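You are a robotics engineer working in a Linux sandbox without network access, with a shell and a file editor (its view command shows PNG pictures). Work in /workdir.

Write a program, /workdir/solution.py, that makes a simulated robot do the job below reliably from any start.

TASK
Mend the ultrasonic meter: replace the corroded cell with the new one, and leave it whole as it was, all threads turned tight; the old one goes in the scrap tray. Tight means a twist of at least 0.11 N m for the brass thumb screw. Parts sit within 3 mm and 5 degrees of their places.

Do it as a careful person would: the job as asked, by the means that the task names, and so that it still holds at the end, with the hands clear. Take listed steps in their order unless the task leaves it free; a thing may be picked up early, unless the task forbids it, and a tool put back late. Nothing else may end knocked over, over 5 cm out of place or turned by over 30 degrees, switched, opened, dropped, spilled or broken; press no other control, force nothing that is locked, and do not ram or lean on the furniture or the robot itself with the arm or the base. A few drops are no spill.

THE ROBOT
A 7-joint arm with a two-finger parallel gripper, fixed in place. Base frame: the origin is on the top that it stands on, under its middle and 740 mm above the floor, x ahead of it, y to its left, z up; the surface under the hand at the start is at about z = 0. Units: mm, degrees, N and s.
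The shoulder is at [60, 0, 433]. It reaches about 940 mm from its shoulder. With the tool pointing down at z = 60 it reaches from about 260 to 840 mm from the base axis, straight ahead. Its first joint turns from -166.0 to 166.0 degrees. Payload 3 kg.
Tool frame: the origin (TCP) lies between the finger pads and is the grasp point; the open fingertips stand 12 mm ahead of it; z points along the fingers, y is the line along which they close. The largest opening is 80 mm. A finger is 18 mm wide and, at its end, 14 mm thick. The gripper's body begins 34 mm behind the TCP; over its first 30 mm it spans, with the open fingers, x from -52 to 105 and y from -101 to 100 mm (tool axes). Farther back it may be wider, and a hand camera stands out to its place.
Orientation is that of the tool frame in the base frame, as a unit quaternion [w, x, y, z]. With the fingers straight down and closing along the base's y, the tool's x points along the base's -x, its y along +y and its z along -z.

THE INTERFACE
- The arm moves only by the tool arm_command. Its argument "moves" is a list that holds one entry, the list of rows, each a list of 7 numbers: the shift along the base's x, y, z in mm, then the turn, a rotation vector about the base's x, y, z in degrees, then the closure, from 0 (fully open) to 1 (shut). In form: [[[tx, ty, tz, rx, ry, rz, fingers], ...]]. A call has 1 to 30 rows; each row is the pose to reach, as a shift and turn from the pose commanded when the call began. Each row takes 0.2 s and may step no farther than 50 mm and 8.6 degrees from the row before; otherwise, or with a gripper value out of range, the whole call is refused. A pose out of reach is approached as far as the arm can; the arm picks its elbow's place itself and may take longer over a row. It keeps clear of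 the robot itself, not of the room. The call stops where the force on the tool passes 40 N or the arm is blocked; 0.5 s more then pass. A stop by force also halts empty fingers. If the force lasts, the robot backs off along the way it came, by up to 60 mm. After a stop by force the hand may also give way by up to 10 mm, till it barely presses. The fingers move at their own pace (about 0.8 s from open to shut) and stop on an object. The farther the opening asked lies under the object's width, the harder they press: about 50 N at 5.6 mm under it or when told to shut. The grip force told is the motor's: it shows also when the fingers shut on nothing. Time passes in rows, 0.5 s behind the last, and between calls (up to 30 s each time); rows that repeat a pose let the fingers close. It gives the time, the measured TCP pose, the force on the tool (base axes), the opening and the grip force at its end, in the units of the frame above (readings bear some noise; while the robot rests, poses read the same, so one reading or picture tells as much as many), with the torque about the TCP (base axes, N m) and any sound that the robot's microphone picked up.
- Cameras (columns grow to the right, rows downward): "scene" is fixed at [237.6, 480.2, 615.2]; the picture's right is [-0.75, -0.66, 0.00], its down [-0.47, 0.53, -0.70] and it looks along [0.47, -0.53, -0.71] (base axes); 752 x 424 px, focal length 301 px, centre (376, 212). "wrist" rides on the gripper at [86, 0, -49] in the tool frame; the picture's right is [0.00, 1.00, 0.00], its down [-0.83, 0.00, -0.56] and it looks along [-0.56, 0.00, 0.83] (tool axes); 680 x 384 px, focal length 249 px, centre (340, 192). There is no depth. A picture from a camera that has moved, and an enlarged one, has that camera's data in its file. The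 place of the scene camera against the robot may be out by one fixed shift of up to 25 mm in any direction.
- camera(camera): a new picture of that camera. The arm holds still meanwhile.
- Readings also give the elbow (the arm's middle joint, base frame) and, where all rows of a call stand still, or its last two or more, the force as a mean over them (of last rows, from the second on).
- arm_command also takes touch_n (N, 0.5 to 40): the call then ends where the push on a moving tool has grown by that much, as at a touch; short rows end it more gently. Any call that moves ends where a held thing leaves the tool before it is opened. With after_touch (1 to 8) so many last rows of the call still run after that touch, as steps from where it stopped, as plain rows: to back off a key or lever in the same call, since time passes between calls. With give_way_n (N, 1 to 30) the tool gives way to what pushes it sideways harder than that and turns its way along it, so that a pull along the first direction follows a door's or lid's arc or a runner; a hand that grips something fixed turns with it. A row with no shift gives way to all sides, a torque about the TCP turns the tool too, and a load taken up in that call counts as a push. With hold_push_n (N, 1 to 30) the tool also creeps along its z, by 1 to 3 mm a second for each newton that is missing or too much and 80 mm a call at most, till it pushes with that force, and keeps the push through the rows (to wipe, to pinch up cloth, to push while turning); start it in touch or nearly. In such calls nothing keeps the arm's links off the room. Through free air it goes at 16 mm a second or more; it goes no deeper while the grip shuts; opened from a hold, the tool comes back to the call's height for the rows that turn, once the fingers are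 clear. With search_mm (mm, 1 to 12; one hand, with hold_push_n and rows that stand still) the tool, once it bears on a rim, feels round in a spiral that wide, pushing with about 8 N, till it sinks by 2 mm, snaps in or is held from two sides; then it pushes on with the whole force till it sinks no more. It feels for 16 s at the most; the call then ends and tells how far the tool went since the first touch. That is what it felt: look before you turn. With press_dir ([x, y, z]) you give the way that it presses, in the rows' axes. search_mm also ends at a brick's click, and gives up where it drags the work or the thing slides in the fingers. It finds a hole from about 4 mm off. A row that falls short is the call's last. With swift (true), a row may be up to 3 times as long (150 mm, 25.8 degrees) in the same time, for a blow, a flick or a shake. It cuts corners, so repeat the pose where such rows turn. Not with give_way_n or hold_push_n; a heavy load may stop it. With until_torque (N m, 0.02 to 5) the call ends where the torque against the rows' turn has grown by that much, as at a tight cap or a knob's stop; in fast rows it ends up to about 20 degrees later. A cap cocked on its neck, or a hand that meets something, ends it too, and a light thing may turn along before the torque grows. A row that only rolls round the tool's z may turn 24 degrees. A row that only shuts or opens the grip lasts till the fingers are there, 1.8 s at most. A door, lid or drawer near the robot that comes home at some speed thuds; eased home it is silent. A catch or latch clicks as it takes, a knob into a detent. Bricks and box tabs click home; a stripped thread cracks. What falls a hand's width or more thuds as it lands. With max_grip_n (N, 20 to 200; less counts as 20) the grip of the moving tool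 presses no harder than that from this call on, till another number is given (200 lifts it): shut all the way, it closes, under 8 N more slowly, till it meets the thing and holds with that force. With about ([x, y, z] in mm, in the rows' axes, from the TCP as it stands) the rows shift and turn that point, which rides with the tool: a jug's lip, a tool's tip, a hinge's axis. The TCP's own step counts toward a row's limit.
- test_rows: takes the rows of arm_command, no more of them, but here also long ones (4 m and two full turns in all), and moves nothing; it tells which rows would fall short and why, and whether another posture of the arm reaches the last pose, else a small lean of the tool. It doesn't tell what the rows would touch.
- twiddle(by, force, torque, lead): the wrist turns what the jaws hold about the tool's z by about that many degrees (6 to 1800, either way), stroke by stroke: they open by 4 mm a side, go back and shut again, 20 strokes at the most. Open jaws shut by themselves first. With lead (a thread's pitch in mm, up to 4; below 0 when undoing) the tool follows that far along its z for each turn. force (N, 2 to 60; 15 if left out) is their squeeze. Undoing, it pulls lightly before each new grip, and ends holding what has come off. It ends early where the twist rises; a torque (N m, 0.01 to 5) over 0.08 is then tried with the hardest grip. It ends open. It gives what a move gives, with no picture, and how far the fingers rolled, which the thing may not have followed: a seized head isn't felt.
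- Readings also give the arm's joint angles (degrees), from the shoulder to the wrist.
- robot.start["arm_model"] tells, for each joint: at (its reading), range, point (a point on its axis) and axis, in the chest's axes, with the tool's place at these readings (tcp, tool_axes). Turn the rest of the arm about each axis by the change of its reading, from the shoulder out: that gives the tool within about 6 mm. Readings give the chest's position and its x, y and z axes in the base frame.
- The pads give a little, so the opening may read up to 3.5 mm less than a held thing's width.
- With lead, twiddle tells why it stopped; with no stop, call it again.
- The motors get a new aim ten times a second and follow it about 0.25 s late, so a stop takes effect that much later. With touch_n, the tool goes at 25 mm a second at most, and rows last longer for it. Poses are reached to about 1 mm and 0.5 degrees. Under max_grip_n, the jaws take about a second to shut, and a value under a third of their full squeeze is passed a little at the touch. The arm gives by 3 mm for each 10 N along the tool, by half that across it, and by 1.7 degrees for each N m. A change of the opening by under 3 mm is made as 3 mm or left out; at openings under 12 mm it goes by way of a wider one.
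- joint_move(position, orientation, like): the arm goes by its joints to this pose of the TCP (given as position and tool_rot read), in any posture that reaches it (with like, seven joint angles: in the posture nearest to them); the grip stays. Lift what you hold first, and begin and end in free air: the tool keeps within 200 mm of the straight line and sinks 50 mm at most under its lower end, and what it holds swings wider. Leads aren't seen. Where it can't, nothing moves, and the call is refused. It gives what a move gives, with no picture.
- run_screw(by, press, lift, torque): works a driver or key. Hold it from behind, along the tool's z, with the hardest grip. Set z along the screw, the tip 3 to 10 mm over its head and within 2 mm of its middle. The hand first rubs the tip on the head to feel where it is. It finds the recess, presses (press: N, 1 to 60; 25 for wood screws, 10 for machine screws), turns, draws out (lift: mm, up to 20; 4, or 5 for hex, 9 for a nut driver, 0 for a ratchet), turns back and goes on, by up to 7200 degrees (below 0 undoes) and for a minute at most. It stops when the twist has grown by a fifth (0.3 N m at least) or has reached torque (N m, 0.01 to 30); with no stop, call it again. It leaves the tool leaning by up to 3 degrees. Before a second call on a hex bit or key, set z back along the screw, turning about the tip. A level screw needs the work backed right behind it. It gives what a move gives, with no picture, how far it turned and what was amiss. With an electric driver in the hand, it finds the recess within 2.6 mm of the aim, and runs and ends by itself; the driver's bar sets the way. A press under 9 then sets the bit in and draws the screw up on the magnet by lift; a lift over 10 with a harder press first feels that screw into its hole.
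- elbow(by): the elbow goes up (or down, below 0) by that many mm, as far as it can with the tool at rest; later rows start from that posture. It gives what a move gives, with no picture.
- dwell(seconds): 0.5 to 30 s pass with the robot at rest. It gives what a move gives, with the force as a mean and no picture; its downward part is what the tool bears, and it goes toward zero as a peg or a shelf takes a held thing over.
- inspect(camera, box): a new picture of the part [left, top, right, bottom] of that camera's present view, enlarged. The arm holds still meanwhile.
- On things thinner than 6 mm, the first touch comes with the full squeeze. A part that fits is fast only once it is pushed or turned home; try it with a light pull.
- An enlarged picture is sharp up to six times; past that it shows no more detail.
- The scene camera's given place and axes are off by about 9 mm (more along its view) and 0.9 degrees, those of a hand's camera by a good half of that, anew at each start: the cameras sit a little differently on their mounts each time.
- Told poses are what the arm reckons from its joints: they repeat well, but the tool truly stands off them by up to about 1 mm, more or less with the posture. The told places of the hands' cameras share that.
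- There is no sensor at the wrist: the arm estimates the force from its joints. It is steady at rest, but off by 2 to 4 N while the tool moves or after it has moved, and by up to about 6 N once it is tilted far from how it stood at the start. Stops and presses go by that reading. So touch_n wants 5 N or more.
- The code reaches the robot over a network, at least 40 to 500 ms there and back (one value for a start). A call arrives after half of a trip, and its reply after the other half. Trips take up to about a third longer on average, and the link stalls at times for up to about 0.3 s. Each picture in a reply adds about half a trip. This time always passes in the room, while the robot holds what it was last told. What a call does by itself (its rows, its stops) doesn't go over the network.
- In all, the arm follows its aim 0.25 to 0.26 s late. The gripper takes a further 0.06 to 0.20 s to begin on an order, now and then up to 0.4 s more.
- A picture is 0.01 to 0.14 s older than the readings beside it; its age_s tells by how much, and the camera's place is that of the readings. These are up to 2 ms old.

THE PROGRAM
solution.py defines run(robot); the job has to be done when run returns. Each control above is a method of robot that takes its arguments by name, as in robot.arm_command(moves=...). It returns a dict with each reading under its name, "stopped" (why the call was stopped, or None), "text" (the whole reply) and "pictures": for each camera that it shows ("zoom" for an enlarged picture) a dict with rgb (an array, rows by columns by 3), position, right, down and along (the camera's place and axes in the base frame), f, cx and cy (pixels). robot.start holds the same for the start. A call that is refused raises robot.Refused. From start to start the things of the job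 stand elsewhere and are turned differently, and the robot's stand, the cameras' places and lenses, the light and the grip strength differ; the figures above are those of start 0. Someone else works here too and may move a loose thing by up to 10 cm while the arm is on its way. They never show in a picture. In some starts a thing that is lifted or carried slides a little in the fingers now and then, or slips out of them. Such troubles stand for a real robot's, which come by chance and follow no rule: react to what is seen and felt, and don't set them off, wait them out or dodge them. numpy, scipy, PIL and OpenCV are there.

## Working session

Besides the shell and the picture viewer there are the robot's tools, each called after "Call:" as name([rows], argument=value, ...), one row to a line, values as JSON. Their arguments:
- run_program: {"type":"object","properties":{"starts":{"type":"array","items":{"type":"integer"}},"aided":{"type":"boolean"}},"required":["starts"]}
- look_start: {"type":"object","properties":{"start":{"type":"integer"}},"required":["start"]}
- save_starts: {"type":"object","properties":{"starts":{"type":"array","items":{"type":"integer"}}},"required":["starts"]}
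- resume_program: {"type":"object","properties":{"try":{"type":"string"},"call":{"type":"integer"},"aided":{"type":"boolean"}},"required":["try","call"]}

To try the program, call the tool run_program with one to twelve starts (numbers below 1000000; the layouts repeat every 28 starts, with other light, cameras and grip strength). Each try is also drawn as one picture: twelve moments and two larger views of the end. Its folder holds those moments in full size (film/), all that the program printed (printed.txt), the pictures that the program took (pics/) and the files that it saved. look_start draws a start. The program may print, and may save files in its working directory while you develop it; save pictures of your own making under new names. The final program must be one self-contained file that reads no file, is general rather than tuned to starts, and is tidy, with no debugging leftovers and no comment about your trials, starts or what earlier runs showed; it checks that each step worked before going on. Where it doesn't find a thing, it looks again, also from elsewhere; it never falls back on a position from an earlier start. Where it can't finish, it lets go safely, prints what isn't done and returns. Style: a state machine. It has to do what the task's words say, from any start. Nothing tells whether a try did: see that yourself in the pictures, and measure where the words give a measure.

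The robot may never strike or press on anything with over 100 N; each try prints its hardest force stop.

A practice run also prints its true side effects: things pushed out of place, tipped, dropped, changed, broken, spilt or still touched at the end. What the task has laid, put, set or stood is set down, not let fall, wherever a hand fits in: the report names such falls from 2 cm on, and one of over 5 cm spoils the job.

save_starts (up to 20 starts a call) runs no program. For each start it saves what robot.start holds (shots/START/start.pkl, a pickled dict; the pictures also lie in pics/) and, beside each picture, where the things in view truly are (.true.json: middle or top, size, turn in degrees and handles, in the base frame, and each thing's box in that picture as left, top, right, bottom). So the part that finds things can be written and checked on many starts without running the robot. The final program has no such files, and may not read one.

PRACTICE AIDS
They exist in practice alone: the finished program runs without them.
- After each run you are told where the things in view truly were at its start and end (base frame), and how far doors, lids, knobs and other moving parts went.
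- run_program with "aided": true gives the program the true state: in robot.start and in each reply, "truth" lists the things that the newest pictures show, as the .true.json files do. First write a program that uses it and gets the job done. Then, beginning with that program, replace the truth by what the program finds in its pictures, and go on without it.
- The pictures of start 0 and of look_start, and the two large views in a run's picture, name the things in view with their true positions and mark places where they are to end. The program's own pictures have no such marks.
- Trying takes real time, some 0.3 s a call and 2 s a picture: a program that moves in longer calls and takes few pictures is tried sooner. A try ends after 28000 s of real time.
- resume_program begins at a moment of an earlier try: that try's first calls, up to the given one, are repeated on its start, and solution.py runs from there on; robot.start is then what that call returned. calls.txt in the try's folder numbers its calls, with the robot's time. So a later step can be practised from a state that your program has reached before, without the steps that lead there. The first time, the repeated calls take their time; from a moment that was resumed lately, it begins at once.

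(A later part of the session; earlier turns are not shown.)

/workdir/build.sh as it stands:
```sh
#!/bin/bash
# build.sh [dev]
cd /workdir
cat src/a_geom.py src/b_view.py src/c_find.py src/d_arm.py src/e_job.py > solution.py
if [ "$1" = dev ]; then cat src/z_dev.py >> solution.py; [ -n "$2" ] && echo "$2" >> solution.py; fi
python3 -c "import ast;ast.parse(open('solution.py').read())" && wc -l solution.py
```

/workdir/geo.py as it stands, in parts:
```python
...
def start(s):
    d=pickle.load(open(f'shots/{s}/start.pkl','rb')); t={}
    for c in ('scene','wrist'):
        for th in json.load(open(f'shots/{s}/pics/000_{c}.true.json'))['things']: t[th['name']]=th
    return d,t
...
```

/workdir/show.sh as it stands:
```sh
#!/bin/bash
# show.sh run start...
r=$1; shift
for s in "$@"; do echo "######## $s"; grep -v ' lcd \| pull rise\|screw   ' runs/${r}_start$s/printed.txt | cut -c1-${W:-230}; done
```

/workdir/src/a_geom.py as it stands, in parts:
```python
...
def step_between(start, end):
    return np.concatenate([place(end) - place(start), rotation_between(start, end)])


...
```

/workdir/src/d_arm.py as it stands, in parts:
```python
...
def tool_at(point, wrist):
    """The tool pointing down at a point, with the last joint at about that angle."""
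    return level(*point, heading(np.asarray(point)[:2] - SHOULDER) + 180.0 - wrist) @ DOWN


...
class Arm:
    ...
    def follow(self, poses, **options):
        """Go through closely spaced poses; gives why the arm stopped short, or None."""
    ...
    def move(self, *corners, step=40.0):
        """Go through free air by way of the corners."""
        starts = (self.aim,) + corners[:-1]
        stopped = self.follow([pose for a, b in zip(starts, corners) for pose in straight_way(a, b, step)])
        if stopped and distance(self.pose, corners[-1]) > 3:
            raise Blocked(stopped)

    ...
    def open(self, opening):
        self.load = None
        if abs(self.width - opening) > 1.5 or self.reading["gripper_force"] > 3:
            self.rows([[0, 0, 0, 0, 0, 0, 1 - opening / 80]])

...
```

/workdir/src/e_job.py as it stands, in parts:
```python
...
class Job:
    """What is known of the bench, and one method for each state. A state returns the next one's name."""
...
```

Call:
run_program(starts=[1,2,4,5,6,8,9,11], aided=true)

```text
start 1: the program ran to its end; ended at 285 s after 148 calls; force stops 0; side effects: none; picture: runs/021_start1/film.png
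truly, at the start (base frame, mm): white battery cover middle [540.0, 292.0, 92.0], turned 180.0 degrees; new cell middle [358.0, 452.0, 9.0], turned 149.0 degrees; brass thumb screw middle [584.0, 292.0, 97.0], turned -180.0 degrees; brass thumb screw middle [496.0, 292.0, 97.0], turned -180.0 degrees; scrap tray top [770.0, 170.0, 4.0], turned 0.0 degrees; leaflet middle [514.0, -52.0, 133.0], turned -176.0 degrees; scrap tray middle [770.0, 170.0, 15.0], turned 180.0 degrees
truly, at the end (base frame, mm): white battery cover middle [540.0, 292.0, 92.0], turned 180.0 degrees; brass thumb screw middle [584.0, 292.0, 101.0], turned 15.0 degrees; brass thumb screw middle [496.0, 292.0, 101.0], turned 12.0 degrees; corroded cell middle [769.0, 170.0, 13.0], turned -180.0 degrees; scrap tray top [770.0, 170.0, 4.0], turned 0.0 degrees; scrap tray middle [770.0, 170.0, 15.0], turned -180.0 degrees; leaflet middle [514.0, -52.0, 133.0], turned -176.0 degrees
E ery cover [560.0, 431.0, 14.0] y-180.0 t0
 199.7 == fetch_cell (call 91)
 199.7 == pull_old_cell (call 91)
 208.2 == bin_old_cell (call 96)
 211.3 seen tray=(768.7 169.7 0.0 y-179.9 p-0.0 r-0.0)   TRUE crap tray [770.0, 170.0, 15.0] y180.0 t0
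 217.8 binned cell=(768.4 170.1 16.1 y-179.9 p0.0 r0.0)   TRUE new cell [358.0, 452.0, 9.0] y149.0 t0 | oded cell [769.0, 170.0, 13.0] y-180.0 t0
 217.8 == fetch_cell (call 102)
 221.9 rough cell=(359.4 452.4 8.6 y153.7 p5.5 r-0.2) cost=1.50   TRUE new cell [358.0, 452.0, 9.0] y149.0 t0 | oded cell [769.0, 170.0, 13.0] y-180.0 t0
 226.7 fine cell=(358.6 451.0 9.0 y148.8 p0.5 r0.0) share=0.79 cost=0.00 tool=(358.6 451.0 13.5 y-31.2 p-0.5 r0.0) opening=34 direct=True   TRUE new cell [358.0, 452.0, 9.0] y149.0 t0 | oded cell [769.0, 170.0, 13.0] y-180.0 t0
 232.6 == insert_cell (call 111)
 235.5 held cell=(540.5 335.7 119.4 y179.6 p-0.4 r-0.1) guess=(540.3 335.9 119.2 y179.8 p0.0 r-0.1)   TRUE new cell [540.0, 336.0, 119.0] y180.0 t2 | oded cell [769.0, 170.0, 13.0] y-180.0 t0
 236.9 held cell=(539.5 291.2 112.1 y179.2 p0.6 r-0.1) guess=(540.0 291.5 112.1 y179.7 p0.2 r-0.1)   TRUE new cell [539.0, 292.0, 112.0] y180.0 t2 | oded cell [769.0, 170.0, 13.0] y-180.0 t0
 240.8 pressed cell=(540.4 291.8 90.6 y179.7 p-0.1 r-0.1) force=[-3.9, -2.4, 15.7]   TRUE new cell [540.0, 292.0, 91.0] y-180.0 t1 | oded cell [769.0, 170.0, 13.0] y-180.0 t0
 244.2 == check_cell (call 120)
 256.1 cell proud=-0.40 band=0.36 body=0.20   TRUE new cell [540.0, 292.0, 91.0] y-180.0 t4 | oded cell [769.0, 170.0, 13.0] y-180.0 t0
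 256.1 == fetch_cover (call 127)
 263.9 seen cover=(560.6 430.9 -0.0 y179.9 p-0.1 r-0.0) share=0.96   TRUE ery cover [560.0, 431.0, 14.0] y-180.0 t0
 270.8 == seat_cover (call 137)
 273.6 held cover=(540.6 291.1 110.3 y-180.0 p0.2 r-0.1) guess=(540.2 291.6 109.9 y-180.0 p0.2 r-0.0)   TRUE ery cover [540.0, 292.0, 125.0] y-180.0 t1
 276.3 held cover=(540.5 290.9 87.1 y-180.0 p0.2 r-0.2) guess=(540.5 290.7 87.4 y-180.0 p0.2 r-0.1)   TRUE ery cover [540.0, 291.0, 101.0] y-180.0 t1
 281.3 seated cover=(540.6 291.2 77.6 y179.6 p-0.4 r-0.1) share=0.95   TRUE ery cover [540.0, 292.0, 92.0] y180.0 t0
 281.3 == start_screw (call 147)
 281.3 == withdraw (call 147)
 284.9 end meter=(540.2 291.2 0.0 y179.9 p0.0 r0.0) leaflet=(507.7 43.9 0.0 y-176.1 p0.0 r0.0) tray=(768.7 169.7 0.0 y-179.9 p-0.0 r-0.0)   TRUE ery cover [540.0, 292.0, 92.0] y180.0 t0 | crap tray [770.0, 170.0, 15.0] y-180.0 t0 | leaflet [514.0, -52.0, 133.0] y-176.0 t0

start 2: the program ran to its end; ended at 331 s after 147 calls; force stops 0; side effects: none; picture: runs/021_start2/film.png
truly, at the start (base frame, mm): white battery cover middle [540.0, 292.0, 92.0], turned 180.0 degrees; new cell middle [341.0, 415.0, 9.0], turned -106.0 degrees; brass thumb screw middle [584.0, 292.0, 97.0], turned -180.0 degrees; brass thumb screw middle [496.0, 292.0, 97.0], turned -180.0 degrees; scrap tray top [770.0, 170.0, 4.0], turned 0.0 degrees
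truly, at the end (base frame, mm): white battery cover middle [540.0, 292.0, 92.0], turned -180.0 degrees; brass thumb screw middle [584.0, 292.0, 101.0], turned 14.0 degrees; brass thumb screw middle [496.0, 292.0, 101.0], turned 14.0 degrees; corroded cell middle [769.0, 171.0, 13.0], turned -180.0 degrees; scrap tray top [771.0, 170.0, 4.0], turned 0.0 degrees; leaflet middle [508.0, -28.0, 133.0], turned -172.0 degrees; scrap tray middle [771.0, 170.0, 15.0], turned -180.0 degrees
rap tray [770.0, 170.0, 15.0] y180.0 t0
     #100 arm_command t250.9 p[769.2, 171.4, 26.3] F[0.0, -1.2, 1.0] w15.8 g45.0 J7 -3 el[353, 143, 448] stopped in row 11: the force on the tool changed by as much as was asked; the commanded po 
 253.8 binned cell=(769.2 171.4 22.8 y-179.8 p-0.1 r-0.1)   TRUE new cell [341.0, 415.0, 9.0] y-106.0 t0 | oded cell [769.0, 171.0, 13.0] y-180.0 t7
 253.8 == fetch_cell (call 102)
 258.1 rough cell=(340.0 415.5 12.5 y-106.5 p2.1 r-0.0) cost=0.00   TRUE new cell [341.0, 415.0, 9.0] y-106.0 t0 | oded cell [769.0, 171.0, 13.0] y-180.0 t7
 262.1 fine cell=(341.2 415.4 9.0 y-105.9 p-0.1 r0.0) share=0.81 cost=0.00 tool=(341.2 415.3 13.5 y-105.9 p-0.1 r0.0) opening=34 direct=True   TRUE new cell [341.0, 415.0, 9.0] y-106.0 t0 | oded cell [769.0, 171.0, 13.0] y-180.0 t7
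 269.9 == insert_cell (call 111)
 273.1 held cell=(540.7 337.3 119.0 y-179.8 p-0.2 r0.2) guess=(540.7 337.1 119.2 y-179.7 p0.0 r0.2)   TRUE new cell [540.0, 337.0, 119.0] y-180.0 t0 | oded cell [769.0, 171.0, 13.0] y-180.0 t7
 275.4 held cell=(539.1 292.1 112.0 y-179.8 p0.0 r0.2) guess=(539.7 292.3 111.4 y-180.0 p-0.2 r0.2)   TRUE new cell [540.0, 292.0, 112.0] y-180.0 t0 | oded cell [769.0, 171.0, 13.0] y-180.0 t7
 280.6 pressed cell=(539.7 292.8 90.8 y-179.7 p0.0 r0.1) force=[-4.4, -3.7, 16.7]   TRUE new cell [540.0, 292.0, 91.0] y-180.0 t0 | oded cell [769.0, 171.0, 13.0] y-180.0 t7
 284.5 == check_cell (call 120)
 292.7 cell proud=-0.98 band=0.37 body=0.18   TRUE new cell [540.0, 292.0, 91.0] y-180.0 t0 | oded cell [769.0, 171.0, 13.0] y-180.0 t7
 292.7 == fetch_cover (call 126)
 302.7 seen cover=(540.8 432.3 0.1 y179.9 p0.1 r0.1) share=1.00   TRUE ery cover [541.0, 432.0, 14.0] y180.0 t0
 311.9 == seat_cover (call 136)
 315.0 held cover=(539.6 292.5 110.0 y180.0 p-0.2 r-0.2) guess=(539.6 292.3 110.0 y-180.0 p-0.1 r-0.0)   TRUE ery cover [539.0, 292.0, 124.0] y180.0 t0
 319.0 held cover=(539.9 292.2 87.1 y180.0 p-0.2 r-0.1) guess=(539.8 292.3 86.9 y-179.9 p-0.2 r-0.1)   TRUE ery cover [540.0, 292.0, 101.0] y180.0 t0
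 325.9 seated cover=(540.5 292.8 78.3 y-179.9 p-0.1 r0.2) share=1.00   TRUE ery cover [540.0, 292.0, 92.0] y-180.0 t0
 325.9 == start_screw (call 146)
 325.9 == withdraw (call 146)
 330.5 end meter=(540.0 292.4 -0.0 y-179.9 p0.0 r0.0) leaflet=(492.4 68.0 -0.0 y-171.9 p0.0 r0.0) tray=(768.6 170.6 0.0 y0.2 p0.0 r0.0)   TRUE ery cover [540.0, 292.0, 92.0] y-180.0 t0 | crap tray [771.0, 170.0, 15.0] y-180.0 t0 | leaflet [508.0, -28.0, 133.0] y-172.0 t0

start 4: the program ran to its end; ended at 303 s after 160 calls; force stops 0; side effects: none; picture: runs/021_start4/film.png
truly, at the start (base frame, mm): white battery cover middle [458.0, 235.0, 92.0], turned -135.0 degrees; new cell middle [250.0, 278.0, 9.0], turned 114.0 degrees; brass thumb screw middle [489.0, 266.0, 97.0], turned -135.0 degrees; brass thumb screw middle [427.0, 204.0, 97.0], turned -135.0 degrees; scrap tray top [707.0, 311.0, 4.0], turned 45.0 degrees; leaflet middle [703.0, 11.0, 133.0], turned -139.0 degrees; scrap tray middle [707.0, 311.0, 15.0], turned -135.0 degrees
truly, at the end (base frame, mm): white battery cover middle [459.0, 235.0, 92.0], turned -135.0 degrees; brass thumb screw middle [489.0, 266.0, 101.0], turned 59.0 degrees; brass thumb screw middle [427.0, 204.0, 101.0], turned 59.0 degrees; corroded cell middle [706.0, 311.0, 13.0], turned -135.0 degrees; scrap tray top [707.0, 311.0, 4.0], turned 45.0 degrees; scrap tray middle [707.0, 311.0, 15.0], turned -135.0 degrees; leaflet middle [703.0, 11.0, 133.0], turned -139.0 degrees
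p-2.3 r0.0) cost=0.00   TRUE new cell [250.0, 278.0, 9.0] y114.0 t0 | oded cell [706.0, 311.0, 13.0] y-135.0 t0
 231.0 fine cell=(249.8 277.8 9.0 y113.9 p-0.2 r0.0) share=0.90 cost=0.00 tool=(249.8 277.8 13.5 y-66.1 p0.2 r-0.0) opening=34 direct=False   TRUE new cell [250.0, 278.0, 9.0] y114.0 t0 | oded cell [706.0, 311.0, 13.0] y-135.0 t0
 237.2 == lay_cell_down (call 111)
 244.6 == fetch_cell (call 115)
 246.0 rough cell=(260.5 268.2 14.3 y-135.5 p-0.1 r0.0) cost=0.00   TRUE new cell [259.0, 266.0, 9.0] y-135.0 t13 | oded cell [706.0, 311.0, 13.0] y-135.0 t0
 253.6 fine cell=(259.4 267.0 9.0 y-135.4 p-0.2 r0.0) share=0.96 cost=0.00 tool=(259.4 267.0 13.5 y-135.4 p-0.2 r0.0) opening=34 direct=True   TRUE new cell [259.0, 266.0, 9.0] y-135.0 t13 | oded cell [706.0, 311.0, 13.0] y-135.0 t0
 259.8 == insert_cell (call 125)
 262.2 held cell=(426.1 267.6 119.2 y-134.9 p-0.5 r0.2) guess=(426.4 267.3 119.6 y-135.0 p-0.3 r0.2)   TRUE new cell [426.0, 267.0, 119.0] y-135.0 t13 | oded cell [706.0, 311.0, 13.0] y-135.0 t0
 263.9 held cell=(458.2 235.1 112.0 y-135.3 p0.1 r0.2) guess=(458.2 234.8 112.0 y-135.2 p0.1 r0.2)   TRUE new cell [458.0, 234.0, 112.0] y-135.0 t13 | oded cell [706.0, 311.0, 13.0] y-135.0 t0
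 268.1 pressed cell=(458.6 235.7 89.6 y-134.8 p-0.2 r0.3) force=[-4.2, -4.3, 15.2]   TRUE new cell [458.0, 235.0, 91.0] y-135.0 t13 | oded cell [706.0, 311.0, 13.0] y-135.0 t0
 271.3 == check_cell (call 134)
 278.2 cell proud=-0.62 band=0.37 body=0.19   TRUE new cell [458.0, 235.0, 91.0] y-135.0 t14 | oded cell [706.0, 311.0, 13.0] y-135.0 t0
 278.2 == fetch_cover (call 140)
 282.2 seen cover=(444.0 391.9 0.0 y-135.1 p-0.3 r0.1) share=0.99   TRUE ery cover [444.0, 391.0, 14.0] y-135.0 t0
 289.3 == seat_cover (call 149)
 292.3 held cover=(457.7 234.7 109.7 y-135.1 p0.7 r0.2) guess=(458.2 235.0 109.9 y-135.1 p0.3 r0.0)   TRUE ery cover [458.0, 234.0, 124.0] y-135.0 t1
 295.2 held cover=(457.8 235.5 87.0 y-135.2 p0.1 r0.2) guess=(457.9 235.4 87.4 y-135.1 p-0.0 r0.0)   TRUE ery cover [458.0, 235.0, 102.0] y-135.0 t0
 301.1 seated cover=(459.0 235.7 78.4 y-135.1 p-0.0 r-0.1) share=0.92   TRUE ery cover [459.0, 235.0, 92.0] y-135.0 t0
 301.1 == start_screw (call 159)
 301.1 == withdraw (call 159)
 303.0 end meter=(458.4 235.4 0.0 y-135.1 p-0.0 r0.0) leaflet=(640.0 81.8 0.0 y-138.1 p0.0 r0.0) tray=(706.4 311.6 0.0 y45.2 p-0.0 r-0.0)   TRUE ery cover [459.0, 235.0, 92.0] y-135.0 t0 | crap tray [707.0, 311.0, 15.0] y-135.0 t0 | leaflet [703.0, 11.0, 133.0] y-139.0 t0

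start 5: the program ran to its end; ended at 281 s after 147 calls; force stops 0; side effects: none; picture: runs/021_start5/film.png
truly, at the start (base frame, mm): white battery cover middle [440.0, 292.0, 92.0], turned 180.0 degrees; new cell middle [250.0, 325.0, 11.0], turned -118.0 degrees; brass thumb screw middle [484.0, 292.0, 97.0], turned -180.0 degrees; brass thumb screw middle [396.0, 292.0, 97.0], turned -180.0 degrees; scrap tray top [670.0, 170.0, 4.0], turned 0.0 degrees
truly, at the end (base frame, mm): white battery cover middle [440.0, 292.0, 92.0], turned 180.0 degrees; brass thumb screw middle [484.0, 292.0, 101.0], turned 18.0 degrees; brass thumb screw middle [396.0, 292.0, 101.0], turned 20.0 degrees; corroded cell middle [670.0, 170.0, 13.0], turned -180.0 degrees; scrap tray top [670.0, 170.0, 4.0], turned 0.0 degrees; scrap tray middle [670.0, 170.0, 15.0], turned -180.0 degrees; leaflet middle [507.0, -43.0, 133.0], turned -177.0 degrees
 TRUE ery cover [440.0, 431.0, 14.0] y180.0 t0
 201.4 == fetch_cell (call 91)
 201.4 == pull_old_cell (call 91)
 209.9 == bin_old_cell (call 96)
 213.6 seen tray=(669.6 170.2 0.0 y179.8 p-0.0 r-0.0)   TRUE crap tray [670.0, 170.0, 15.0] y180.0 t0
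 220.3 binned cell=(669.7 170.3 15.9 y179.9 p0.0 r-0.1)   TRUE new cell [250.0, 325.0, 11.0] y-118.0 t6 | oded cell [670.0, 170.0, 13.0] y-180.0 t0
 220.3 == fetch_cell (call 102)
 224.1 rough cell=(249.6 326.7 10.1 y-117.1 p0.5 r-0.0) cost=1.00   TRUE new cell [250.0, 325.0, 11.0] y-118.0 t6 | oded cell [670.0, 170.0, 13.0] y-180.0 t0
 225.7 fine cell=(248.8 325.2 11.0 y-118.0 p5.1 r0.0) share=0.93 cost=1.50 tool=(249.1 325.7 16.9 y-118.0 p5.1 r0.0) opening=34 direct=True   TRUE new cell [250.0, 325.0, 11.0] y-118.0 t6 | oded cell [670.0, 170.0, 13.0] y-180.0 t0
 232.7 == insert_cell (call 111)
 235.9 held cell=(438.5 336.8 117.8 y-179.7 p-0.8 r-0.2) guess=(438.7 336.8 118.7 y-179.9 p-0.3 r-0.2)   TRUE new cell [439.0, 337.0, 118.0] y-180.0 t1 | oded cell [670.0, 170.0, 13.0] y-180.0 t0
 237.3 held cell=(439.2 291.4 112.3 y179.8 p-0.0 r0.1) guess=(439.2 291.3 112.2 y179.8 p-0.1 r0.1)   TRUE new cell [440.0, 292.0, 113.0] y180.0 t2 | oded cell [670.0, 170.0, 13.0] y-180.0 t0
 241.3 pressed cell=(439.3 292.0 90.3 y180.0 p-0.0 r0.0) force=[0.0, 0.2, 15.0]   TRUE new cell [440.0, 292.0, 91.0] y180.0 t1 | oded cell [670.0, 170.0, 13.0] y-180.0 t0
 244.8 == check_cell (call 120)
 251.3 cell proud=-0.99 band=0.37 body=0.18   TRUE new cell [440.0, 292.0, 91.0] y180.0 t1 | oded cell [670.0, 170.0, 13.0] y-180.0 t0
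 251.3 == fetch_cover (call 126)
 259.3 seen cover=(438.6 430.5 -0.5 y179.8 p0.2 r0.1) share=0.93   TRUE ery cover [440.0, 431.0, 14.0] y180.0 t0
 266.6 == seat_cover (call 136)
 269.4 held cover=(438.8 291.8 110.4 y179.9 p0.0 r0.3) guess=(438.9 291.7 110.6 y179.9 p0.1 r0.2)   TRUE ery cover [440.0, 292.0, 125.0] y180.0 t0
 272.1 held cover=(439.1 291.8 87.0 y179.8 p-0.0 r0.4) guess=(438.7 291.7 86.9 y179.8 p0.0 r0.3)   TRUE ery cover [440.0, 292.0, 102.0] y180.0 t0
 277.2 seated cover=(439.1 291.4 77.6 y179.9 p-0.0 r0.4) share=0.97   TRUE ery cover [440.0, 292.0, 92.0] y180.0 t0
 277.2 == start_screw (call 146)
 277.2 == withdraw (call 146)
 280.8 end meter=(438.7 291.7 -0.0 y-180.0 p0.0 r0.0) leaflet=(502.9 52.2 -0.0 y-177.5 p0.0 r0.0) tray=(669.6 170.2 0.0 y179.8 p-0.0 r-0.0)   TRUE ery cover [440.0, 292.0, 92.0] y180.0 t0 | crap tray [670.0, 170.0, 15.0] y-180.0 t0 | leaflet [507.0, -43.0, 133.0] y-177.0 t0

start 6: the program ran to its end; ended at 296 s after 149 calls; force stops 0; side effects: none; picture: runs/021_start6/film.png
truly, at the start (base frame, mm): white battery cover middle [105.0, 588.0, 92.0], turned -135.0 degrees; new cell middle [4.0, 472.0, 13.0], turned 16.0 degrees; brass thumb screw middle [137.0, 619.0, 97.0], turned -135.0 degrees; brass thumb screw middle [74.0, 557.0, 97.0], turned -135.0 degrees; scrap tray top [354.0, 664.0, 4.0], turned 45.0 degrees; leaflet middle [409.0, 417.0, 133.0], turned -131.0 degrees
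truly, at the end (base frame, mm): white battery cover middle [105.0, 588.0, 92.0], turned -135.0 degrees; brass thumb screw middle [137.0, 619.0, 101.0], turned 54.0 degrees; brass thumb screw middle [74.0, 557.0, 101.0], turned 64.0 degrees; corroded cell middle [353.0, 663.0, 13.0], turned -135.0 degrees; scrap tray top [354.0, 664.0, 4.0], turned 45.0 degrees; scrap tray middle [354.0, 664.0, 15.0], turned -135.0 degrees; leaflet middle [409.0, 417.0, 133.0], turned -131.0 degrees
0 r-0.2)   TRUE ery cover [8.0, 686.0, 14.0] y-135.0 t0
 210.7 == fetch_cell (call 92)
 210.7 == pull_old_cell (call 92)
 219.3 == bin_old_cell (call 97)
 222.1 seen tray=(353.8 663.8 0.0 y44.9 p-0.0 r-0.0)   TRUE crap tray [354.0, 664.0, 15.0] y-135.0 t0
 228.9 binned cell=(353.4 663.8 16.4 y-135.1 p-0.1 r-0.1)   TRUE new cell [4.0, 472.0, 13.0] y16.0 t0 | oded cell [353.0, 663.0, 13.0] y-135.0 t0
 228.9 == fetch_cell (call 103)
 232.5 rough cell=(4.2 472.7 14.9 y19.5 p3.3 r-0.1) cost=0.00   TRUE new cell [4.0, 472.0, 13.0] y16.0 t0 | oded cell [353.0, 663.0, 13.0] y-135.0 t0
 241.4 fine cell=(3.7 472.4 13.0 y16.5 p0.2 r0.0) share=0.89 cost=0.00 tool=(3.7 472.4 17.5 y-163.5 p-0.2 r0.0) opening=34 direct=True   TRUE new cell [4.0, 472.0, 13.0] y16.0 t0 | oded cell [353.0, 663.0, 13.0] y-135.0 t0
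 247.4 == insert_cell (call 113)
 255.2 held cell=(75.4 621.4 118.8 y-135.3 p0.0 r0.0) guess=(74.1 620.7 119.1 y-135.1 p0.0 r0.0)   TRUE new cell [75.0, 621.0, 119.0] y-135.0 t1 | oded cell [353.0, 663.0, 13.0] y-135.0 t0
 256.9 held cell=(105.8 589.3 112.8 y-135.0 p-0.6 r0.0) guess=(105.9 588.2 112.1 y-135.2 p0.0 r0.0)   TRUE new cell [105.0, 588.0, 113.0] y-135.0 t1 | oded cell [353.0, 663.0, 13.0] y-135.0 t0
 261.1 pressed cell=(106.3 589.6 90.8 y-135.0 p-0.3 r0.1) force=[-0.1, -3.2, 16.0]   TRUE new cell [105.0, 588.0, 91.0] y-135.0 t1 | oded cell [353.0, 663.0, 13.0] y-135.0 t0
 264.1 == check_cell (call 123)
 270.9 cell proud=-0.89 band=0.34 body=0.18   TRUE new cell [105.0, 588.0, 91.0] y-135.0 t1 | oded cell [353.0, 663.0, 13.0] y-135.0 t0
 270.9 == fetch_cover (call 129)
 274.4 seen cover=(8.4 686.6 -0.5 y-135.3 p0.1 r0.1) share=0.95   TRUE ery cover [8.0, 686.0, 14.0] y-135.0 t0
 281.5 == seat_cover (call 138)
 284.3 held cover=(105.6 588.7 110.2 y-135.2 p-0.2 r0.1) guess=(105.4 588.2 110.4 y-135.2 p0.0 r0.0)   TRUE ery cover [105.0, 588.0, 125.0] y-135.0 t0
 287.1 held cover=(106.6 588.6 87.4 y-135.3 p-0.3 r0.1) guess=(106.3 588.9 87.3 y-135.2 p-0.2 r0.1)   TRUE ery cover [106.0, 588.0, 102.0] y-135.0 t0
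 292.4 seated cover=(105.9 588.7 77.8 y-134.8 p-0.1 r0.0) share=0.96   TRUE ery cover [105.0, 588.0, 92.0] y-135.0 t0
 292.4 == start_screw (call 148)
 292.4 == withdraw (call 148)
 295.8 end meter=(105.9 588.3 -0.0 y-135.1 p-0.0 r0.0) leaflet=(336.7 481.6 -0.0 y-131.6 p0.0 r0.0) tray=(353.8 663.8 0.0 y44.9 p-0.0 r-0.0)   TRUE ery cover [105.0, 588.0, 92.0] y-135.0 t0 | crap tray [354.0, 664.0, 15.0] y-135.0 t0 | leaflet [409.0, 417.0, 133.0] y-131.0 t0

start 8: the program crashed; ended at 305 s after 142 calls; force stops 1, the hardest at 40 N; side effects: none; picture: runs/021_start8/film.png
truly, at the start (base frame, mm): white battery cover middle [518.0, -104.0, 92.0], turned 135.0 degrees; new cell middle [369.0, -46.0, 9.0], turned -173.0 degrees; brass thumb screw middle [549.0, -136.0, 97.0], turned 135.0 degrees; brass thumb screw middle [487.0, -73.0, 97.0], turned 135.0 degrees; scrap tray top [594.0, -353.0, 4.0], turned -45.0 degrees; leaflet middle [330.0, -374.0, 133.0], turned 127.0 degrees; scrap tray middle [594.0, -353.0, 15.0], turned 135.0 degrees
truly, at the end (base frame, mm): white battery cover middle [629.0, 5.0, 14.0], turned 139.0 degrees; new cell middle [518.0, -104.0, 91.0], turned 135.0 degrees; brass thumb screw middle [661.0, -25.0, 24.0], turned -28.0 degrees; brass thumb screw middle [595.0, 33.0, 24.0], turned -44.0 degrees; corroded cell middle [597.0, -354.0, 13.0], turned 134.0 degrees; scrap tray top [594.0, -353.0, 4.0], turned -45.0 degrees; leaflet middle [330.0, -374.0, 133.0], turned 127.0 degrees; scrap tray middle [594.0, -353.0, 15.0], turned 135.0 degrees
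1.5, 13.6]   TRUE new cell [518.0, -104.0, 91.0] y135.0 t1 | oded cell [597.0, -354.0, 13.0] y134.0 t0
 267.4 == check_cell (call 120)
 274.8 cell proud=-0.72 band=0.34 body=0.17   TRUE new cell [518.0, -104.0, 91.0] y135.0 t1 | oded cell [597.0, -354.0, 13.0] y134.0 t0
 274.8 == fetch_cover (call 126)
 283.8 seen cover=(617.7 -4.4 -0.8 y135.3 p-0.1 r0.1) share=0.99   TRUE ery cover [617.0, -5.0, 14.0] y135.0 t0
 292.4 == seat_cover (call 136)
     #137 arm_command t294.1 p[607.0, -15.3, 133.1] F[1.0, -0.8, -0.6] w19.1 g0.0 J7 -122 el[290, -60, 657] stopped in row 5: the held thing left the tool; the commanded pose is now the measured one 
       !! Dropped  at ['seat_cover:1279', 'travel:1011', 'move:846', 'follow:838', 'rows:828']
 294.1 == back_off (call 137)
 295.9 == fetch_cover (call 138)
       !! TypeError 'NoneType' object is not subscriptable at ['fetch_cover:1234', 'search:1032', '<lambda>:1234', 'find_cover:685', 'yaw_of:114']
 305.0 end meter=(518.7 -104.2 0.0 y135.1 p0.0 r0.0) leaflet=(410.1 -321.0 0.0 y125.6 p0.0 r0.0) tray=(596.7 -353.5 0.0 y134.4 p-0.0 r0.0)   TRUE ery cover [629.0, 5.0, 14.0] y139.0 t0 | crap tray [594.0, -353.0, 15.0] y135.0 t0 | leaflet [330.0, -374.0, 133.0] y127.0 t0
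Traceback (most recent call last):
  File "solution.py", line 1542, in run
    try: _run(spy)
         ~~~~^^^^^
  File "solution.py", line 1484, in run
    state = getattr(job, state)()
  File "solution.py", line 1537, in g
    try: return f(self)
                ~^^^^^^
  File "solution.py", line 1234, in fetch_cover
    self.cover, _ = self.search(lambda view: find_cover(view, last), last, "the cover")
                    ~~~~~~~~~~~^^^^^^^^^^^^^^^^^^^^^^^^^^^^^^^^^^^^^^^^^^^^^^^^^^^^^^^^
  File "solution.py", line 1032, in search
    pose = find(view)
  File "solution.py", line 1234, in <lambda>
    self.cover, _ = self.search(lambda view: find_cover(view, last), last, "the cover")
                                             ~~~~~~~~~~^^^^^^^^^^^^
  File "solution.py", line 685, in find_cover
    yaw = yaw_of(last) + wrap(2 * (heading(b - a) - yaw_of(last))) / 2
          ~~~~~~^^^^^^
  File "solution.py", line 114, in yaw_of
    return heading(pose[:3, 0])
                   ~~~~^^^^^^^
TypeError: 'NoneType' object is not subscriptable

start 9: the program ran to its end; ended at 282 s after 148 calls; force stops 0; side effects: none; picture: runs/021_start9/film.png
truly, at the start (base frame, mm): white battery cover middle [490.0, 292.0, 92.0], turned 180.0 degrees; new cell middle [310.0, 410.0, 9.0], turned -10.0 degrees; brass thumb screw middle [534.0, 292.0, 97.0], turned -180.0 degrees; brass thumb screw middle [446.0, 292.0, 97.0], turned -180.0 degrees; scrap tray top [720.0, 170.0, 4.0], turned 0.0 degrees
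truly, at the end (base frame, mm): white battery cover middle [491.0, 292.0, 92.0], turned -180.0 degrees; brass thumb screw middle [534.0, 292.0, 101.0], turned 17.0 degrees; brass thumb screw middle [446.0, 292.0, 101.0], turned 17.0 degrees; corroded cell middle [720.0, 170.0, 13.0], turned 180.0 degrees; scrap tray top [720.0, 170.0, 4.0], turned 0.0 degrees; scrap tray middle [720.0, 170.0, 15.0], turned -180.0 degrees; leaflet middle [448.0, -46.0, 133.0], turned -177.0 degrees
0.1 r0.0)   TRUE ery cover [510.0, 432.0, 14.0] y-180.0 t0
 198.5 == fetch_cell (call 91)
 198.5 == pull_old_cell (call 91)
 207.2 == bin_old_cell (call 96)
 210.4 seen tray=(719.5 170.3 0.0 y0.2 p0.0 r0.0)   TRUE crap tray [720.0, 170.0, 15.0] y180.0 t0
 217.0 binned cell=(719.2 170.8 16.1 y180.0 p0.1 r0.1)   TRUE new cell [310.0, 410.0, 9.0] y-10.0 t0 | oded cell [720.0, 170.0, 13.0] y180.0 t0
 217.0 == fetch_cell (call 102)
 220.9 rough cell=(308.4 409.4 11.1 y-10.4 p-3.4 r0.1) cost=0.00   TRUE new cell [310.0, 410.0, 9.0] y-10.0 t0 | oded cell [720.0, 170.0, 13.0] y180.0 t0
 226.1 fine cell=(308.6 409.3 9.0 y-10.3 p-0.1 r0.0) share=0.79 cost=0.00 tool=(308.6 409.3 13.5 y-10.3 p-0.1 r0.0) opening=34 direct=True   TRUE new cell [310.0, 410.0, 9.0] y-10.0 t0 | oded cell [720.0, 170.0, 13.0] y180.0 t0
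 232.0 == insert_cell (call 111)
 238.1 held cell=(489.1 336.1 118.9 y-179.7 p-0.2 r-0.3) guess=(489.1 336.6 119.3 y179.9 p0.0 r-0.3)   TRUE new cell [490.0, 336.0, 119.0] y-180.0 t2 | oded cell [720.0, 170.0, 13.0] y180.0 t0
 239.5 held cell=(488.5 291.4 112.1 y179.9 p-0.0 r0.2) guess=(489.0 291.4 112.0 y179.9 p-0.0 r0.2)   TRUE new cell [489.0, 292.0, 112.0] y180.0 t1 | oded cell [720.0, 170.0, 13.0] y180.0 t0
 243.7 pressed cell=(489.3 291.9 90.4 y179.9 p-0.1 r0.1) force=[-3.9, -4.0, 14.5]   TRUE new cell [490.0, 292.0, 91.0] y180.0 t1 | oded cell [720.0, 170.0, 13.0] y180.0 t0
 246.6 == check_cell (call 121)
 252.9 cell proud=-0.71 band=0.33 body=0.17   TRUE new cell [490.0, 292.0, 91.0] y180.0 t1 | oded cell [720.0, 170.0, 13.0] y180.0 t0
 252.9 == fetch_cover (call 127)
 260.7 seen cover=(508.9 431.3 -0.4 y-179.8 p0.2 r0.0) share=1.00   TRUE ery cover [510.0, 432.0, 14.0] y-180.0 t0
 267.6 == seat_cover (call 137)
 270.4 held cover=(489.5 290.8 110.0 y-179.8 p-0.1 r0.5) guess=(489.1 291.3 110.0 y-179.7 p0.1 r0.2)   TRUE ery cover [490.0, 291.0, 125.0] y-180.0 t0
 273.1 held cover=(488.5 291.5 87.5 y-179.7 p-0.1 r-0.2) guess=(488.8 291.5 87.1 y-179.8 p-0.1 r-0.0)   TRUE ery cover [490.0, 292.0, 102.0] y-180.0 t0
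 278.2 seated cover=(489.2 291.7 77.5 y-179.8 p0.1 r0.2) share=0.96   TRUE ery cover [491.0, 292.0, 92.0] y-180.0 t0
 278.2 == start_screw (call 147)
 278.2 == withdraw (call 147)
 281.7 end meter=(488.9 291.6 0.0 y-179.9 p0.0 r0.0) leaflet=(437.5 48.7 0.0 y-176.4 p0.0 r0.0) tray=(719.5 170.3 0.0 y0.2 p0.0 r0.0)   TRUE ery cover [491.0, 292.0, 92.0] y-180.0 t0 | crap tray [720.0, 170.0, 15.0] y-180.0 t0 | leaflet [448.0, -46.0, 133.0] y-177.0 t0

start 11: the program ran to its end; ended at 310 s after 157 calls; force stops 0; side effects: none; picture: runs/021_start11/film.png
truly, at the start (base frame, mm): white battery cover middle [158.0, 490.0, 92.0], turned -90.0 degrees; new cell middle [184.0, 333.0, 12.0], turned -27.0 degrees; brass thumb screw middle [158.0, 534.0, 97.0], turned -90.0 degrees; brass thumb screw middle [158.0, 446.0, 97.0], turned -90.0 degrees; scrap tray top [280.0, 720.0, 4.0], turned 90.0 degrees; leaflet middle [475.0, 431.0, 133.0], turned -81.0 degrees
truly, at the end (base frame, mm): white battery cover middle [159.0, 490.0, 92.0], turned -90.0 degrees; brass thumb screw middle [158.0, 534.0, 101.0], turned 102.0 degrees; brass thumb screw middle [158.0, 446.0, 101.0], turned 100.0 degrees; corroded cell middle [279.0, 718.0, 13.0], turned -91.0 degrees; scrap tray top [280.0, 720.0, 4.0], turned 90.0 degrees; leaflet middle [475.0, 431.0, 133.0], turned -81.0 degrees; scrap tray middle [280.0, 720.0, 15.0], turned -90.0 degrees
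 cell [279.0, 718.0, 13.0] y-91.0 t2
 245.3 == insert_cell (call 111)
     #112 arm_command t247.1 p[175.0, 350.1, 124.9] F[1.4, -1.1, 1.1] w0.0 g33.8 J7 -57 el[156, 150, 707] stopped in row 5: the held thing left the tool; the commanded pose is now the measured one 
       !! Dropped  at ['insert_cell:1413', 'travel:1011', 'move:846', 'follow:838', 'rows:828']
 247.1 == back_off (call 112)
 250.1 == fetch_cell (call 114)
 254.0 rough cell=(214.3 331.2 12.4 y-89.8 p-0.3 r0.0) cost=1.00   TRUE new cell [215.0, 329.0, 9.0] y-91.0 t162 | oded cell [279.0, 718.0, 13.0] y-91.0 t2
 257.5 fine cell=(215.5 330.0 9.0 y-91.0 p-0.8 r0.0) share=0.94 cost=1.00 tool=(215.5 329.9 13.5 y-91.0 p-0.8 r0.0) opening=25 direct=True   TRUE new cell [215.0, 329.0, 9.0] y-91.0 t162 | oded cell [279.0, 718.0, 13.0] y-91.0 t2
 263.8 == insert_cell (call 122)
 267.1 held cell=(112.1 488.6 112.3 y-89.6 p-6.6 r-0.2) guess=(112.1 490.1 118.9 y-89.8 p-0.2 r-0.2)   TRUE new cell [112.0, 489.0, 113.0] y-90.0 t158 | oded cell [279.0, 718.0, 13.0] y-91.0 t2
 269.2 held cell=(157.5 490.0 112.1 y-90.0 p-0.1 r-0.2) guess=(157.7 489.6 111.9 y-89.9 p-0.2 r-0.2)   TRUE new cell [158.0, 490.0, 112.0] y-90.0 t158 | oded cell [279.0, 718.0, 13.0] y-91.0 t2
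 273.6 pressed cell=(157.6 490.1 90.7 y-90.0 p-0.2 r-0.1) force=[1.0, -7.6, 17.2]   TRUE new cell [158.0, 490.0, 91.0] y-90.0 t158 | oded cell [279.0, 718.0, 13.0] y-91.0 t2
 277.4 == check_cell (call 131)
 284.6 cell proud=-0.60 band=0.36 body=0.18   TRUE new cell [158.0, 490.0, 91.0] y-90.0 t158 | oded cell [279.0, 718.0, 13.0] y-91.0 t2
 284.6 == fetch_cover (call 137)
 288.5 seen cover=(17.5 489.0 -0.4 y-89.5 p-0.1 r0.0) share=1.00   TRUE ery cover [18.0, 489.0, 14.0] y-90.0 t0
 296.1 == seat_cover (call 146)
 299.1 held cover=(157.4 489.5 110.6 y-89.9 p0.2 r-0.6) guess=(157.8 489.4 110.2 y-90.1 p-0.1 r-0.2)   TRUE ery cover [158.0, 490.0, 125.0] y-90.0 t1
 302.1 held cover=(157.5 489.6 87.0 y-89.9 p-0.1 r-0.1) guess=(157.6 489.4 87.2 y-89.8 p-0.1 r-0.1)   TRUE ery cover [158.0, 490.0, 101.0] y-90.0 t0
 307.8 seated cover=(158.4 490.2 77.6 y-89.9 p-0.1 r0.1) share=0.94   TRUE ery cover [159.0, 490.0, 92.0] y-90.0 t0
 307.8 == start_screw (call 156)
 307.8 == withdraw (call 156)
 310.0 end meter=(157.6 489.6 -0.0 y-89.9 p0.0 r0.0) leaflet=(383.2 418.2 -0.0 y-80.9 p0.0 r0.0) tray=(279.1 717.1 0.0 y89.5 p0.0 r-0.0)   TRUE ery cover [159.0, 490.0, 92.0] y-90.0 t0 | crap tray [280.0, 720.0, 15.0] y-90.0 t0 | leaflet [475.0, 431.0, 133.0] y-81.0 t0
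```

```bash
cd /workdir; W=260 ./show.sh 021 8 | sed -n 1,60p; W=260 ./show.sh 021 11 | sed -n '/== fetch_cell/,/== back_off/p' | head -20; grep -h '#\|!!' runs/021_start{1,2,4,5,6,9}/printed.txt | grep -v 'force on the tool changed' | cut -c1-220
```

```text
######## 8
   0.0 == locate_meter (call 0)
   6.7 == survey (call 5)
  33.9 calibrated strain=0.54 mount=[2.69, -3.02, 7.94, -0.64, -0.28, 0.33] meter=(518.7 -104.2 0.0 y135.1 p0.0 r0.0)   TRUE ery cover [518.0, -104.0, 92.0] y135.0 t0
  33.9 survey leaflet=(410.1 -321.0 0.0 y125.6 p0.0 r0.0) tray=(595.5 -348.6 0.0 y135.0 p-0.0 r0.0) cell=(372.1 -46.0 13.8 y-172.5 p0.9 r-0.0)   TRUE new cell [369.0, -46.0, 9.0] y-173.0 t0 | crap tray [594.0, -353.0, 15.0] y135.0 t0 | leaflet [330.0, -374.0, 
  33.9 == undo_screw (call 21)
 117.2 == undo_screw (call 49)
     #75 arm_command t195.3 p[549.2, -134.8, 126.6] F[0.0, -1.4, -0.6] w16.4 g35.5 J7 47 el[291, 20, 663] stopped in row 2: the force on the tool passed its limit at 40 N (the readings are from af 
 197.7 == fetch_cover (call 77)
 201.0 seen cover=(519.1 -104.5 77.7 y135.3 p0.0 r-0.1) share=1.00   TRUE ery cover [518.0, -104.0, 92.0] y135.0 t0
 209.7 == park_cover (call 85)
 212.7 held cover=(617.2 -5.3 15.7 y135.1 p0.2 r-0.1) guess=(617.2 -5.5 15.9 y135.1 p0.0 r-0.1)   TRUE ery cover [616.0, -5.0, 30.0] y135.0 t0
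 218.4 parked cover=(618.1 -5.1 -0.5 y135.1 p0.2 r-0.1)   TRUE ery cover [617.0, -5.0, 14.0] y135.0 t0
 218.4 == fetch_cell (call 91)
 218.4 == pull_old_cell (call 91)
 228.0 == bin_old_cell (call 96)
 231.6 seen tray=(596.7 -353.5 0.0 y134.4 p-0.0 r0.0)   TRUE crap tray [594.0, -353.0, 15.0] y135.0 t0
 240.1 binned cell=(597.0 -353.8 15.9 y134.4 p0.2 r0.2)   TRUE new cell [369.0, -46.0, 9.0] y-173.0 t0 | oded cell [597.0, -354.0, 13.0] y134.0 t0
 240.1 == fetch_cell (call 102)
 243.2 rough cell=(369.9 -44.7 12.3 y-173.0 p0.9 r0.0) cost=0.00   TRUE new cell [369.0, -46.0, 9.0] y-173.0 t0 | oded cell [597.0, -354.0, 13.0] y134.0 t0
 246.7 fine cell=(370.0 -45.7 9.0 y-173.4 p-0.1 r0.0) share=0.69 cost=0.00 tool=(370.0 -45.7 13.5 y-173.4 p-0.1 r0.0) opening=34 direct=True   TRUE new cell [369.0, -46.0, 9.0] y-173.0 t0 | oded cell [597.0, -354.0, 13.0] y134.0 t0
 253.8 == insert_cell (call 111)
 257.2 held cell=(550.9 -72.0 118.5 y135.3 p-0.2 r-0.0) guess=(550.6 -72.3 119.4 y135.1 p-0.1 r-0.0)   TRUE new cell [550.0, -72.0, 119.0] y135.0 t1 | oded cell [597.0, -354.0, 13.0] y134.0 t0
 259.1 held cell=(518.7 -104.2 111.8 y134.9 p-0.2 r0.1) guess=(518.8 -104.2 111.5 y135.1 p-0.3 r0.1)   TRUE new cell [517.0, -104.0, 112.0] y135.0 t1 | oded cell [597.0, -354.0, 13.0] y134.0 t0
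 263.8 pressed cell=(519.2 -104.5 90.7 y134.8 p-0.1 r-0.0) force=[-5.4, -1.5, 13.6]   TRUE new cell [518.0, -104.0, 91.0] y135.0 t1 | oded cell [597.0, -354.0, 13.0] y134.0 t0
 267.4 == check_cell (call 120)
 274.8 cell proud=-0.72 band=0.34 body=0.17   TRUE new cell [518.0, -104.0, 91.0] y135.0 t1 | oded cell [597.0, -354.0, 13.0] y134.0 t0
 274.8 == fetch_cover (call 126)
 283.8 seen cover=(617.7 -4.4 -0.8 y135.3 p-0.1 r0.1) share=0.99   TRUE ery cover [617.0, -5.0, 14.0] y135.0 t0
 292.4 == seat_cover (call 136)
     #137 arm_command t294.1 p[607.0, -15.3, 133.1] F[1.0, -0.8, -0.6] w19.1 g0.0 J7 -122 el[290, -60, 657] stopped in row 5: the held thing left the tool; the commanded pose is now the measured one 
       !! Dropped  at ['seat_cover:1279', 'travel:1011', 'move:846', 'follow:838', 'rows:828']
 294.1 == back_off (call 137)
 295.9 == fetch_cover (call 138)
       !! TypeError 'NoneType' object is not subscriptable at ['fetch_cover:1234', 'search:1032', '<lambda>:1234', 'find_cover:685', 'yaw_of:114']
 305.0 end meter=(518.7 -104.2 0.0 y135.1 p0.0 r0.0) leaflet=(410.1 -321.0 0.0 y125.6 p0.0 r0.0) tray=(596.7 -353.5 0.0 y134.4 p-0.0 r0.0)   TRUE ery cover [629.0, 5.0, 14.0] y139.0 t0 | crap tray [594.0, -353.0, 15.0] y135.0 t0 | leaflet [330.0, -374.0, 133.0
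Traceback (most recent call last):
  File "solution.py", line 1542, in run
    try: _run(spy)
         ~~~~^^^^^
  File "solution.py", line 1484, in run
    state = getattr(job, state)()
  File "solution.py", line 1537, in g
    try: return f(self)
                ~^^^^^^
  File "solution.py", line 1234, in fetch_cover
    self.cover, _ = self.search(lambda view: find_cover(view, last), last, "the cover")
                    ~~~~~~~~~~~^^^^^^^^^^^^^^^^^^^^^^^^^^^^^^^^^^^^^^^^^^^^^^^^^^^^^^^^
  File "solution.py", line 1032, in search
    pose = find(view)
  File "solution.py", line 1234, in <lambda>
    self.cover, _ = self.search(lambda view: find_cover(view, last), last, "the cover")
                                             ~~~~~~~~~~^^^^^^^^^^^^
  File "solution.py", line 685, in find_cover
    yaw = yaw_of(last) + wrap(2 * (heading(b - a) - yaw_of(last))) / 2
          ~~~~~~^^^^^^
```

View /workdir/runs/021_start8/film.png

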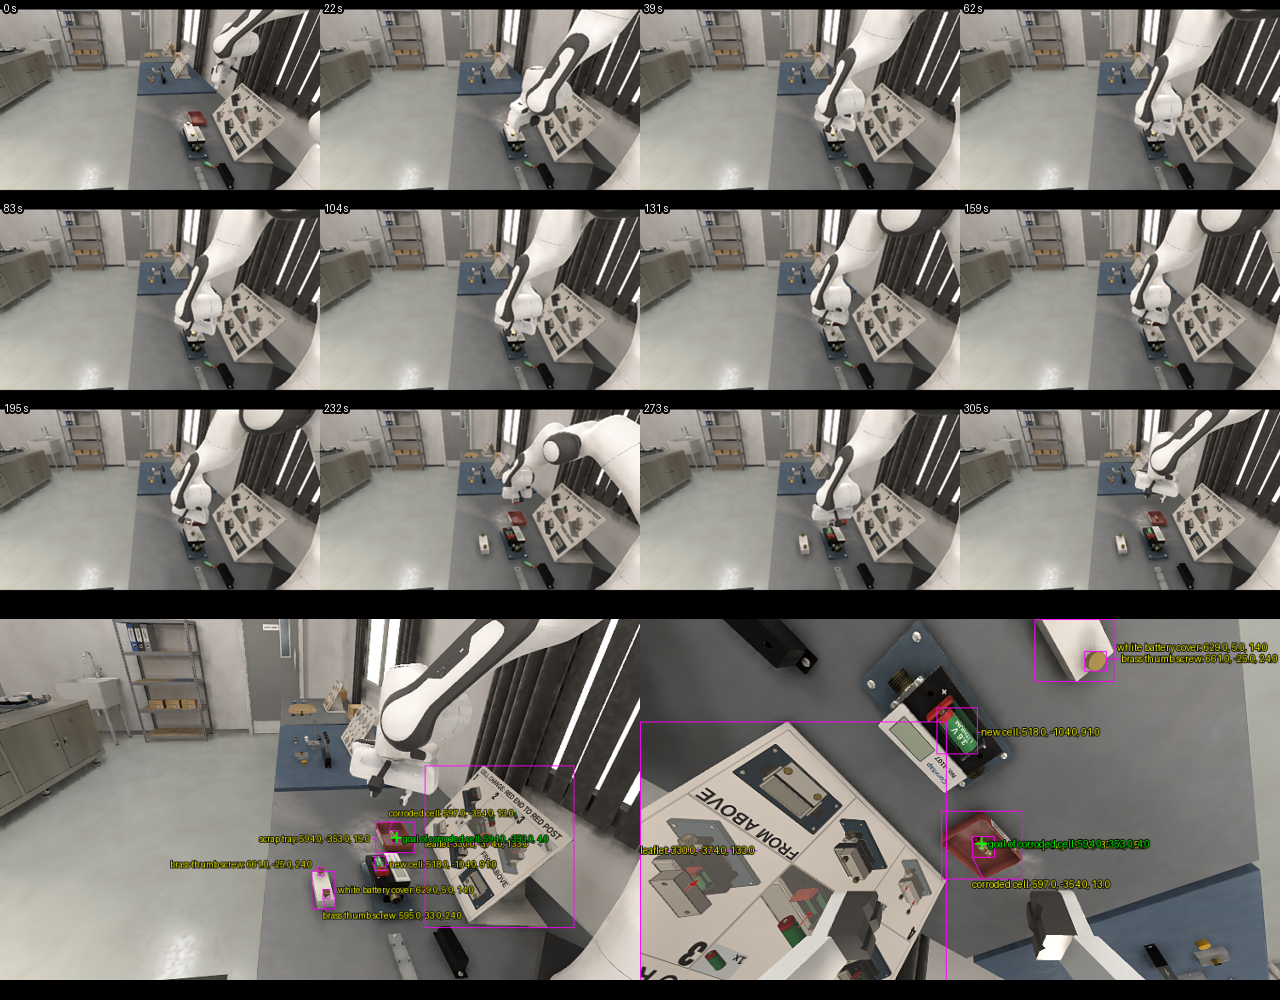

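```bash
cd /workdir && grep -n 'pull rise\|screw  \|#75' runs/021_start8/printed.txt | cut -c1-260; sed -n 70,79p runs/021_start8/calls.txt | cut -c1-400; ls runs/021_start8; grep -h 'pull rise' runs/021_start*/printed.txt
```

```text
11: 113.4 pull rise=2.99 force=[-0.3, -1.1, -0.8] 
12: 116.0 screw    TRUE umb screw [549.0, -136.0, 97.0] y135.0 t0 | umb screw [487.0, -73.0, 101.0] y-26.0 t0
14: 194.2 pull rise=3.39 force=[0.9, -1.4, -0.3] 
15:     #75 arm_command t195.3 p[549.2, -134.8, 126.6] F[0.0, -1.4, -0.6] w16.4 g35.5 J7 47 el[291, 20, 663] stopped in row 2: the force on the tool passed its limit at 40 N (the readings are from af 
16: 196.5 screw    TRUE umb screw [549.0, -136.0, 101.0] y-34.0 t0 | umb screw [487.0, -73.0, 101.0] y-26.0 t0
70 184.6 s arm_command
71 186.0 s arm_command
72 191.5 s arm_command
73 192.7 s arm_command
74 194.2 s arm_command
75 195.3 s arm_command
76 196.5 s arm_command
77 197.7 s arm_command
78 198.9 s arm_command
79 201.0 s arm_command
calls.txt
film
film.png
pics
printed.txt
rec.pkl
solution.py
 102.4 pull rise=3.61 force=[1.8, 3.1, 0.7] 
 177.6 pull rise=3.78 force=[2.6, 3.4, 0.0] 
 109.7 pull rise=3.07 force=[1.7, -0.6, 1.3] 
 188.1 pull rise=3.63 force=[2.2, 1.3, -0.2] 
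 120.4 pull rise=3.12 force=[1.1, 0.2, -1.3] 
 203.9 pull rise=3.74 force=[0.1, 0.8, 0.1] 
 105.3 pull rise=3.57 force=[1.5, -0.1, -3.8] 
 181.6 pull rise=3.77 force=[0.4, -3.3, -1.0] 
 104.1 pull rise=3.77 force=[1.4, 1.3, -0.2] 
 180.1 pull rise=3.62 force=[1.5, 0.0, 0.5] 
 106.8 pull rise=3.46 force=[0.1, -1.6, -0.3] 
 183.8 pull rise=2.93 force=[-0.7, -0.5, -0.1] 
 113.4 pull rise=2.99 force=[-0.3, -1.1, -0.8] 
 194.2 pull rise=3.39 force=[0.9, -1.4, -0.3] 
 103.0 pull rise=3.28 force=[-0.4, -1.2, -0.8] 
 177.2 pull rise=3.22 force=[-0.1, -1.2, 0.3] 
```

```bash
cd /workdir; cat > x_wrist.py <<'E'
def _w(self):
    arm=self.arm
    def fk(j):
        m=arm.robot.start['arm_model']; js=m['joints'] if 'joints' in m else m
        return js
    print({k:(v if k!='joints' else v) for k,v in arm.robot.start['arm_model'].items()} if isinstance(arm.robot.start['arm_model'],dict) else arm.robot.start['arm_model'])
    out=[]
    for p in ((480,250,200),(330,260,200),(700,300,200)):
        arm.move(tool_at((p[0],p[1],330),-50)); arm.move(tool_at(p,-50))
        for seq in ((-110,-170,-190,-205,-220,-235,-170,-110,-50),(0,40,70,88,100,115,130,70,0,-50)):
            cur=-50
            for w in seq:
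                n=int(np.ceil(abs(w-cur)/8)); poses=[tool_at(p,a) for a in np.linspace(cur,w,n+1)[1:]]; cur=w
                st=arm.follow(poses); r=arm.reading
                print(p,w,'err',np.round(step_between(poses[-1],arm.pose),1).tolist(),'J',r['joint angles'],'el',r['elbow'],'t',r['time'],(st or '')[:60])
                out.append((p,w,r['joint angles'],arm.pose))
    _pk.dump((arm.robot.start['arm_model'],out),open('w.pkl','wb'))
    return 'done'
Job.locate_meter=_w
E
./build.sh dev "$(cat x_wrist.py)"
```

```text
1566 solution.py
```

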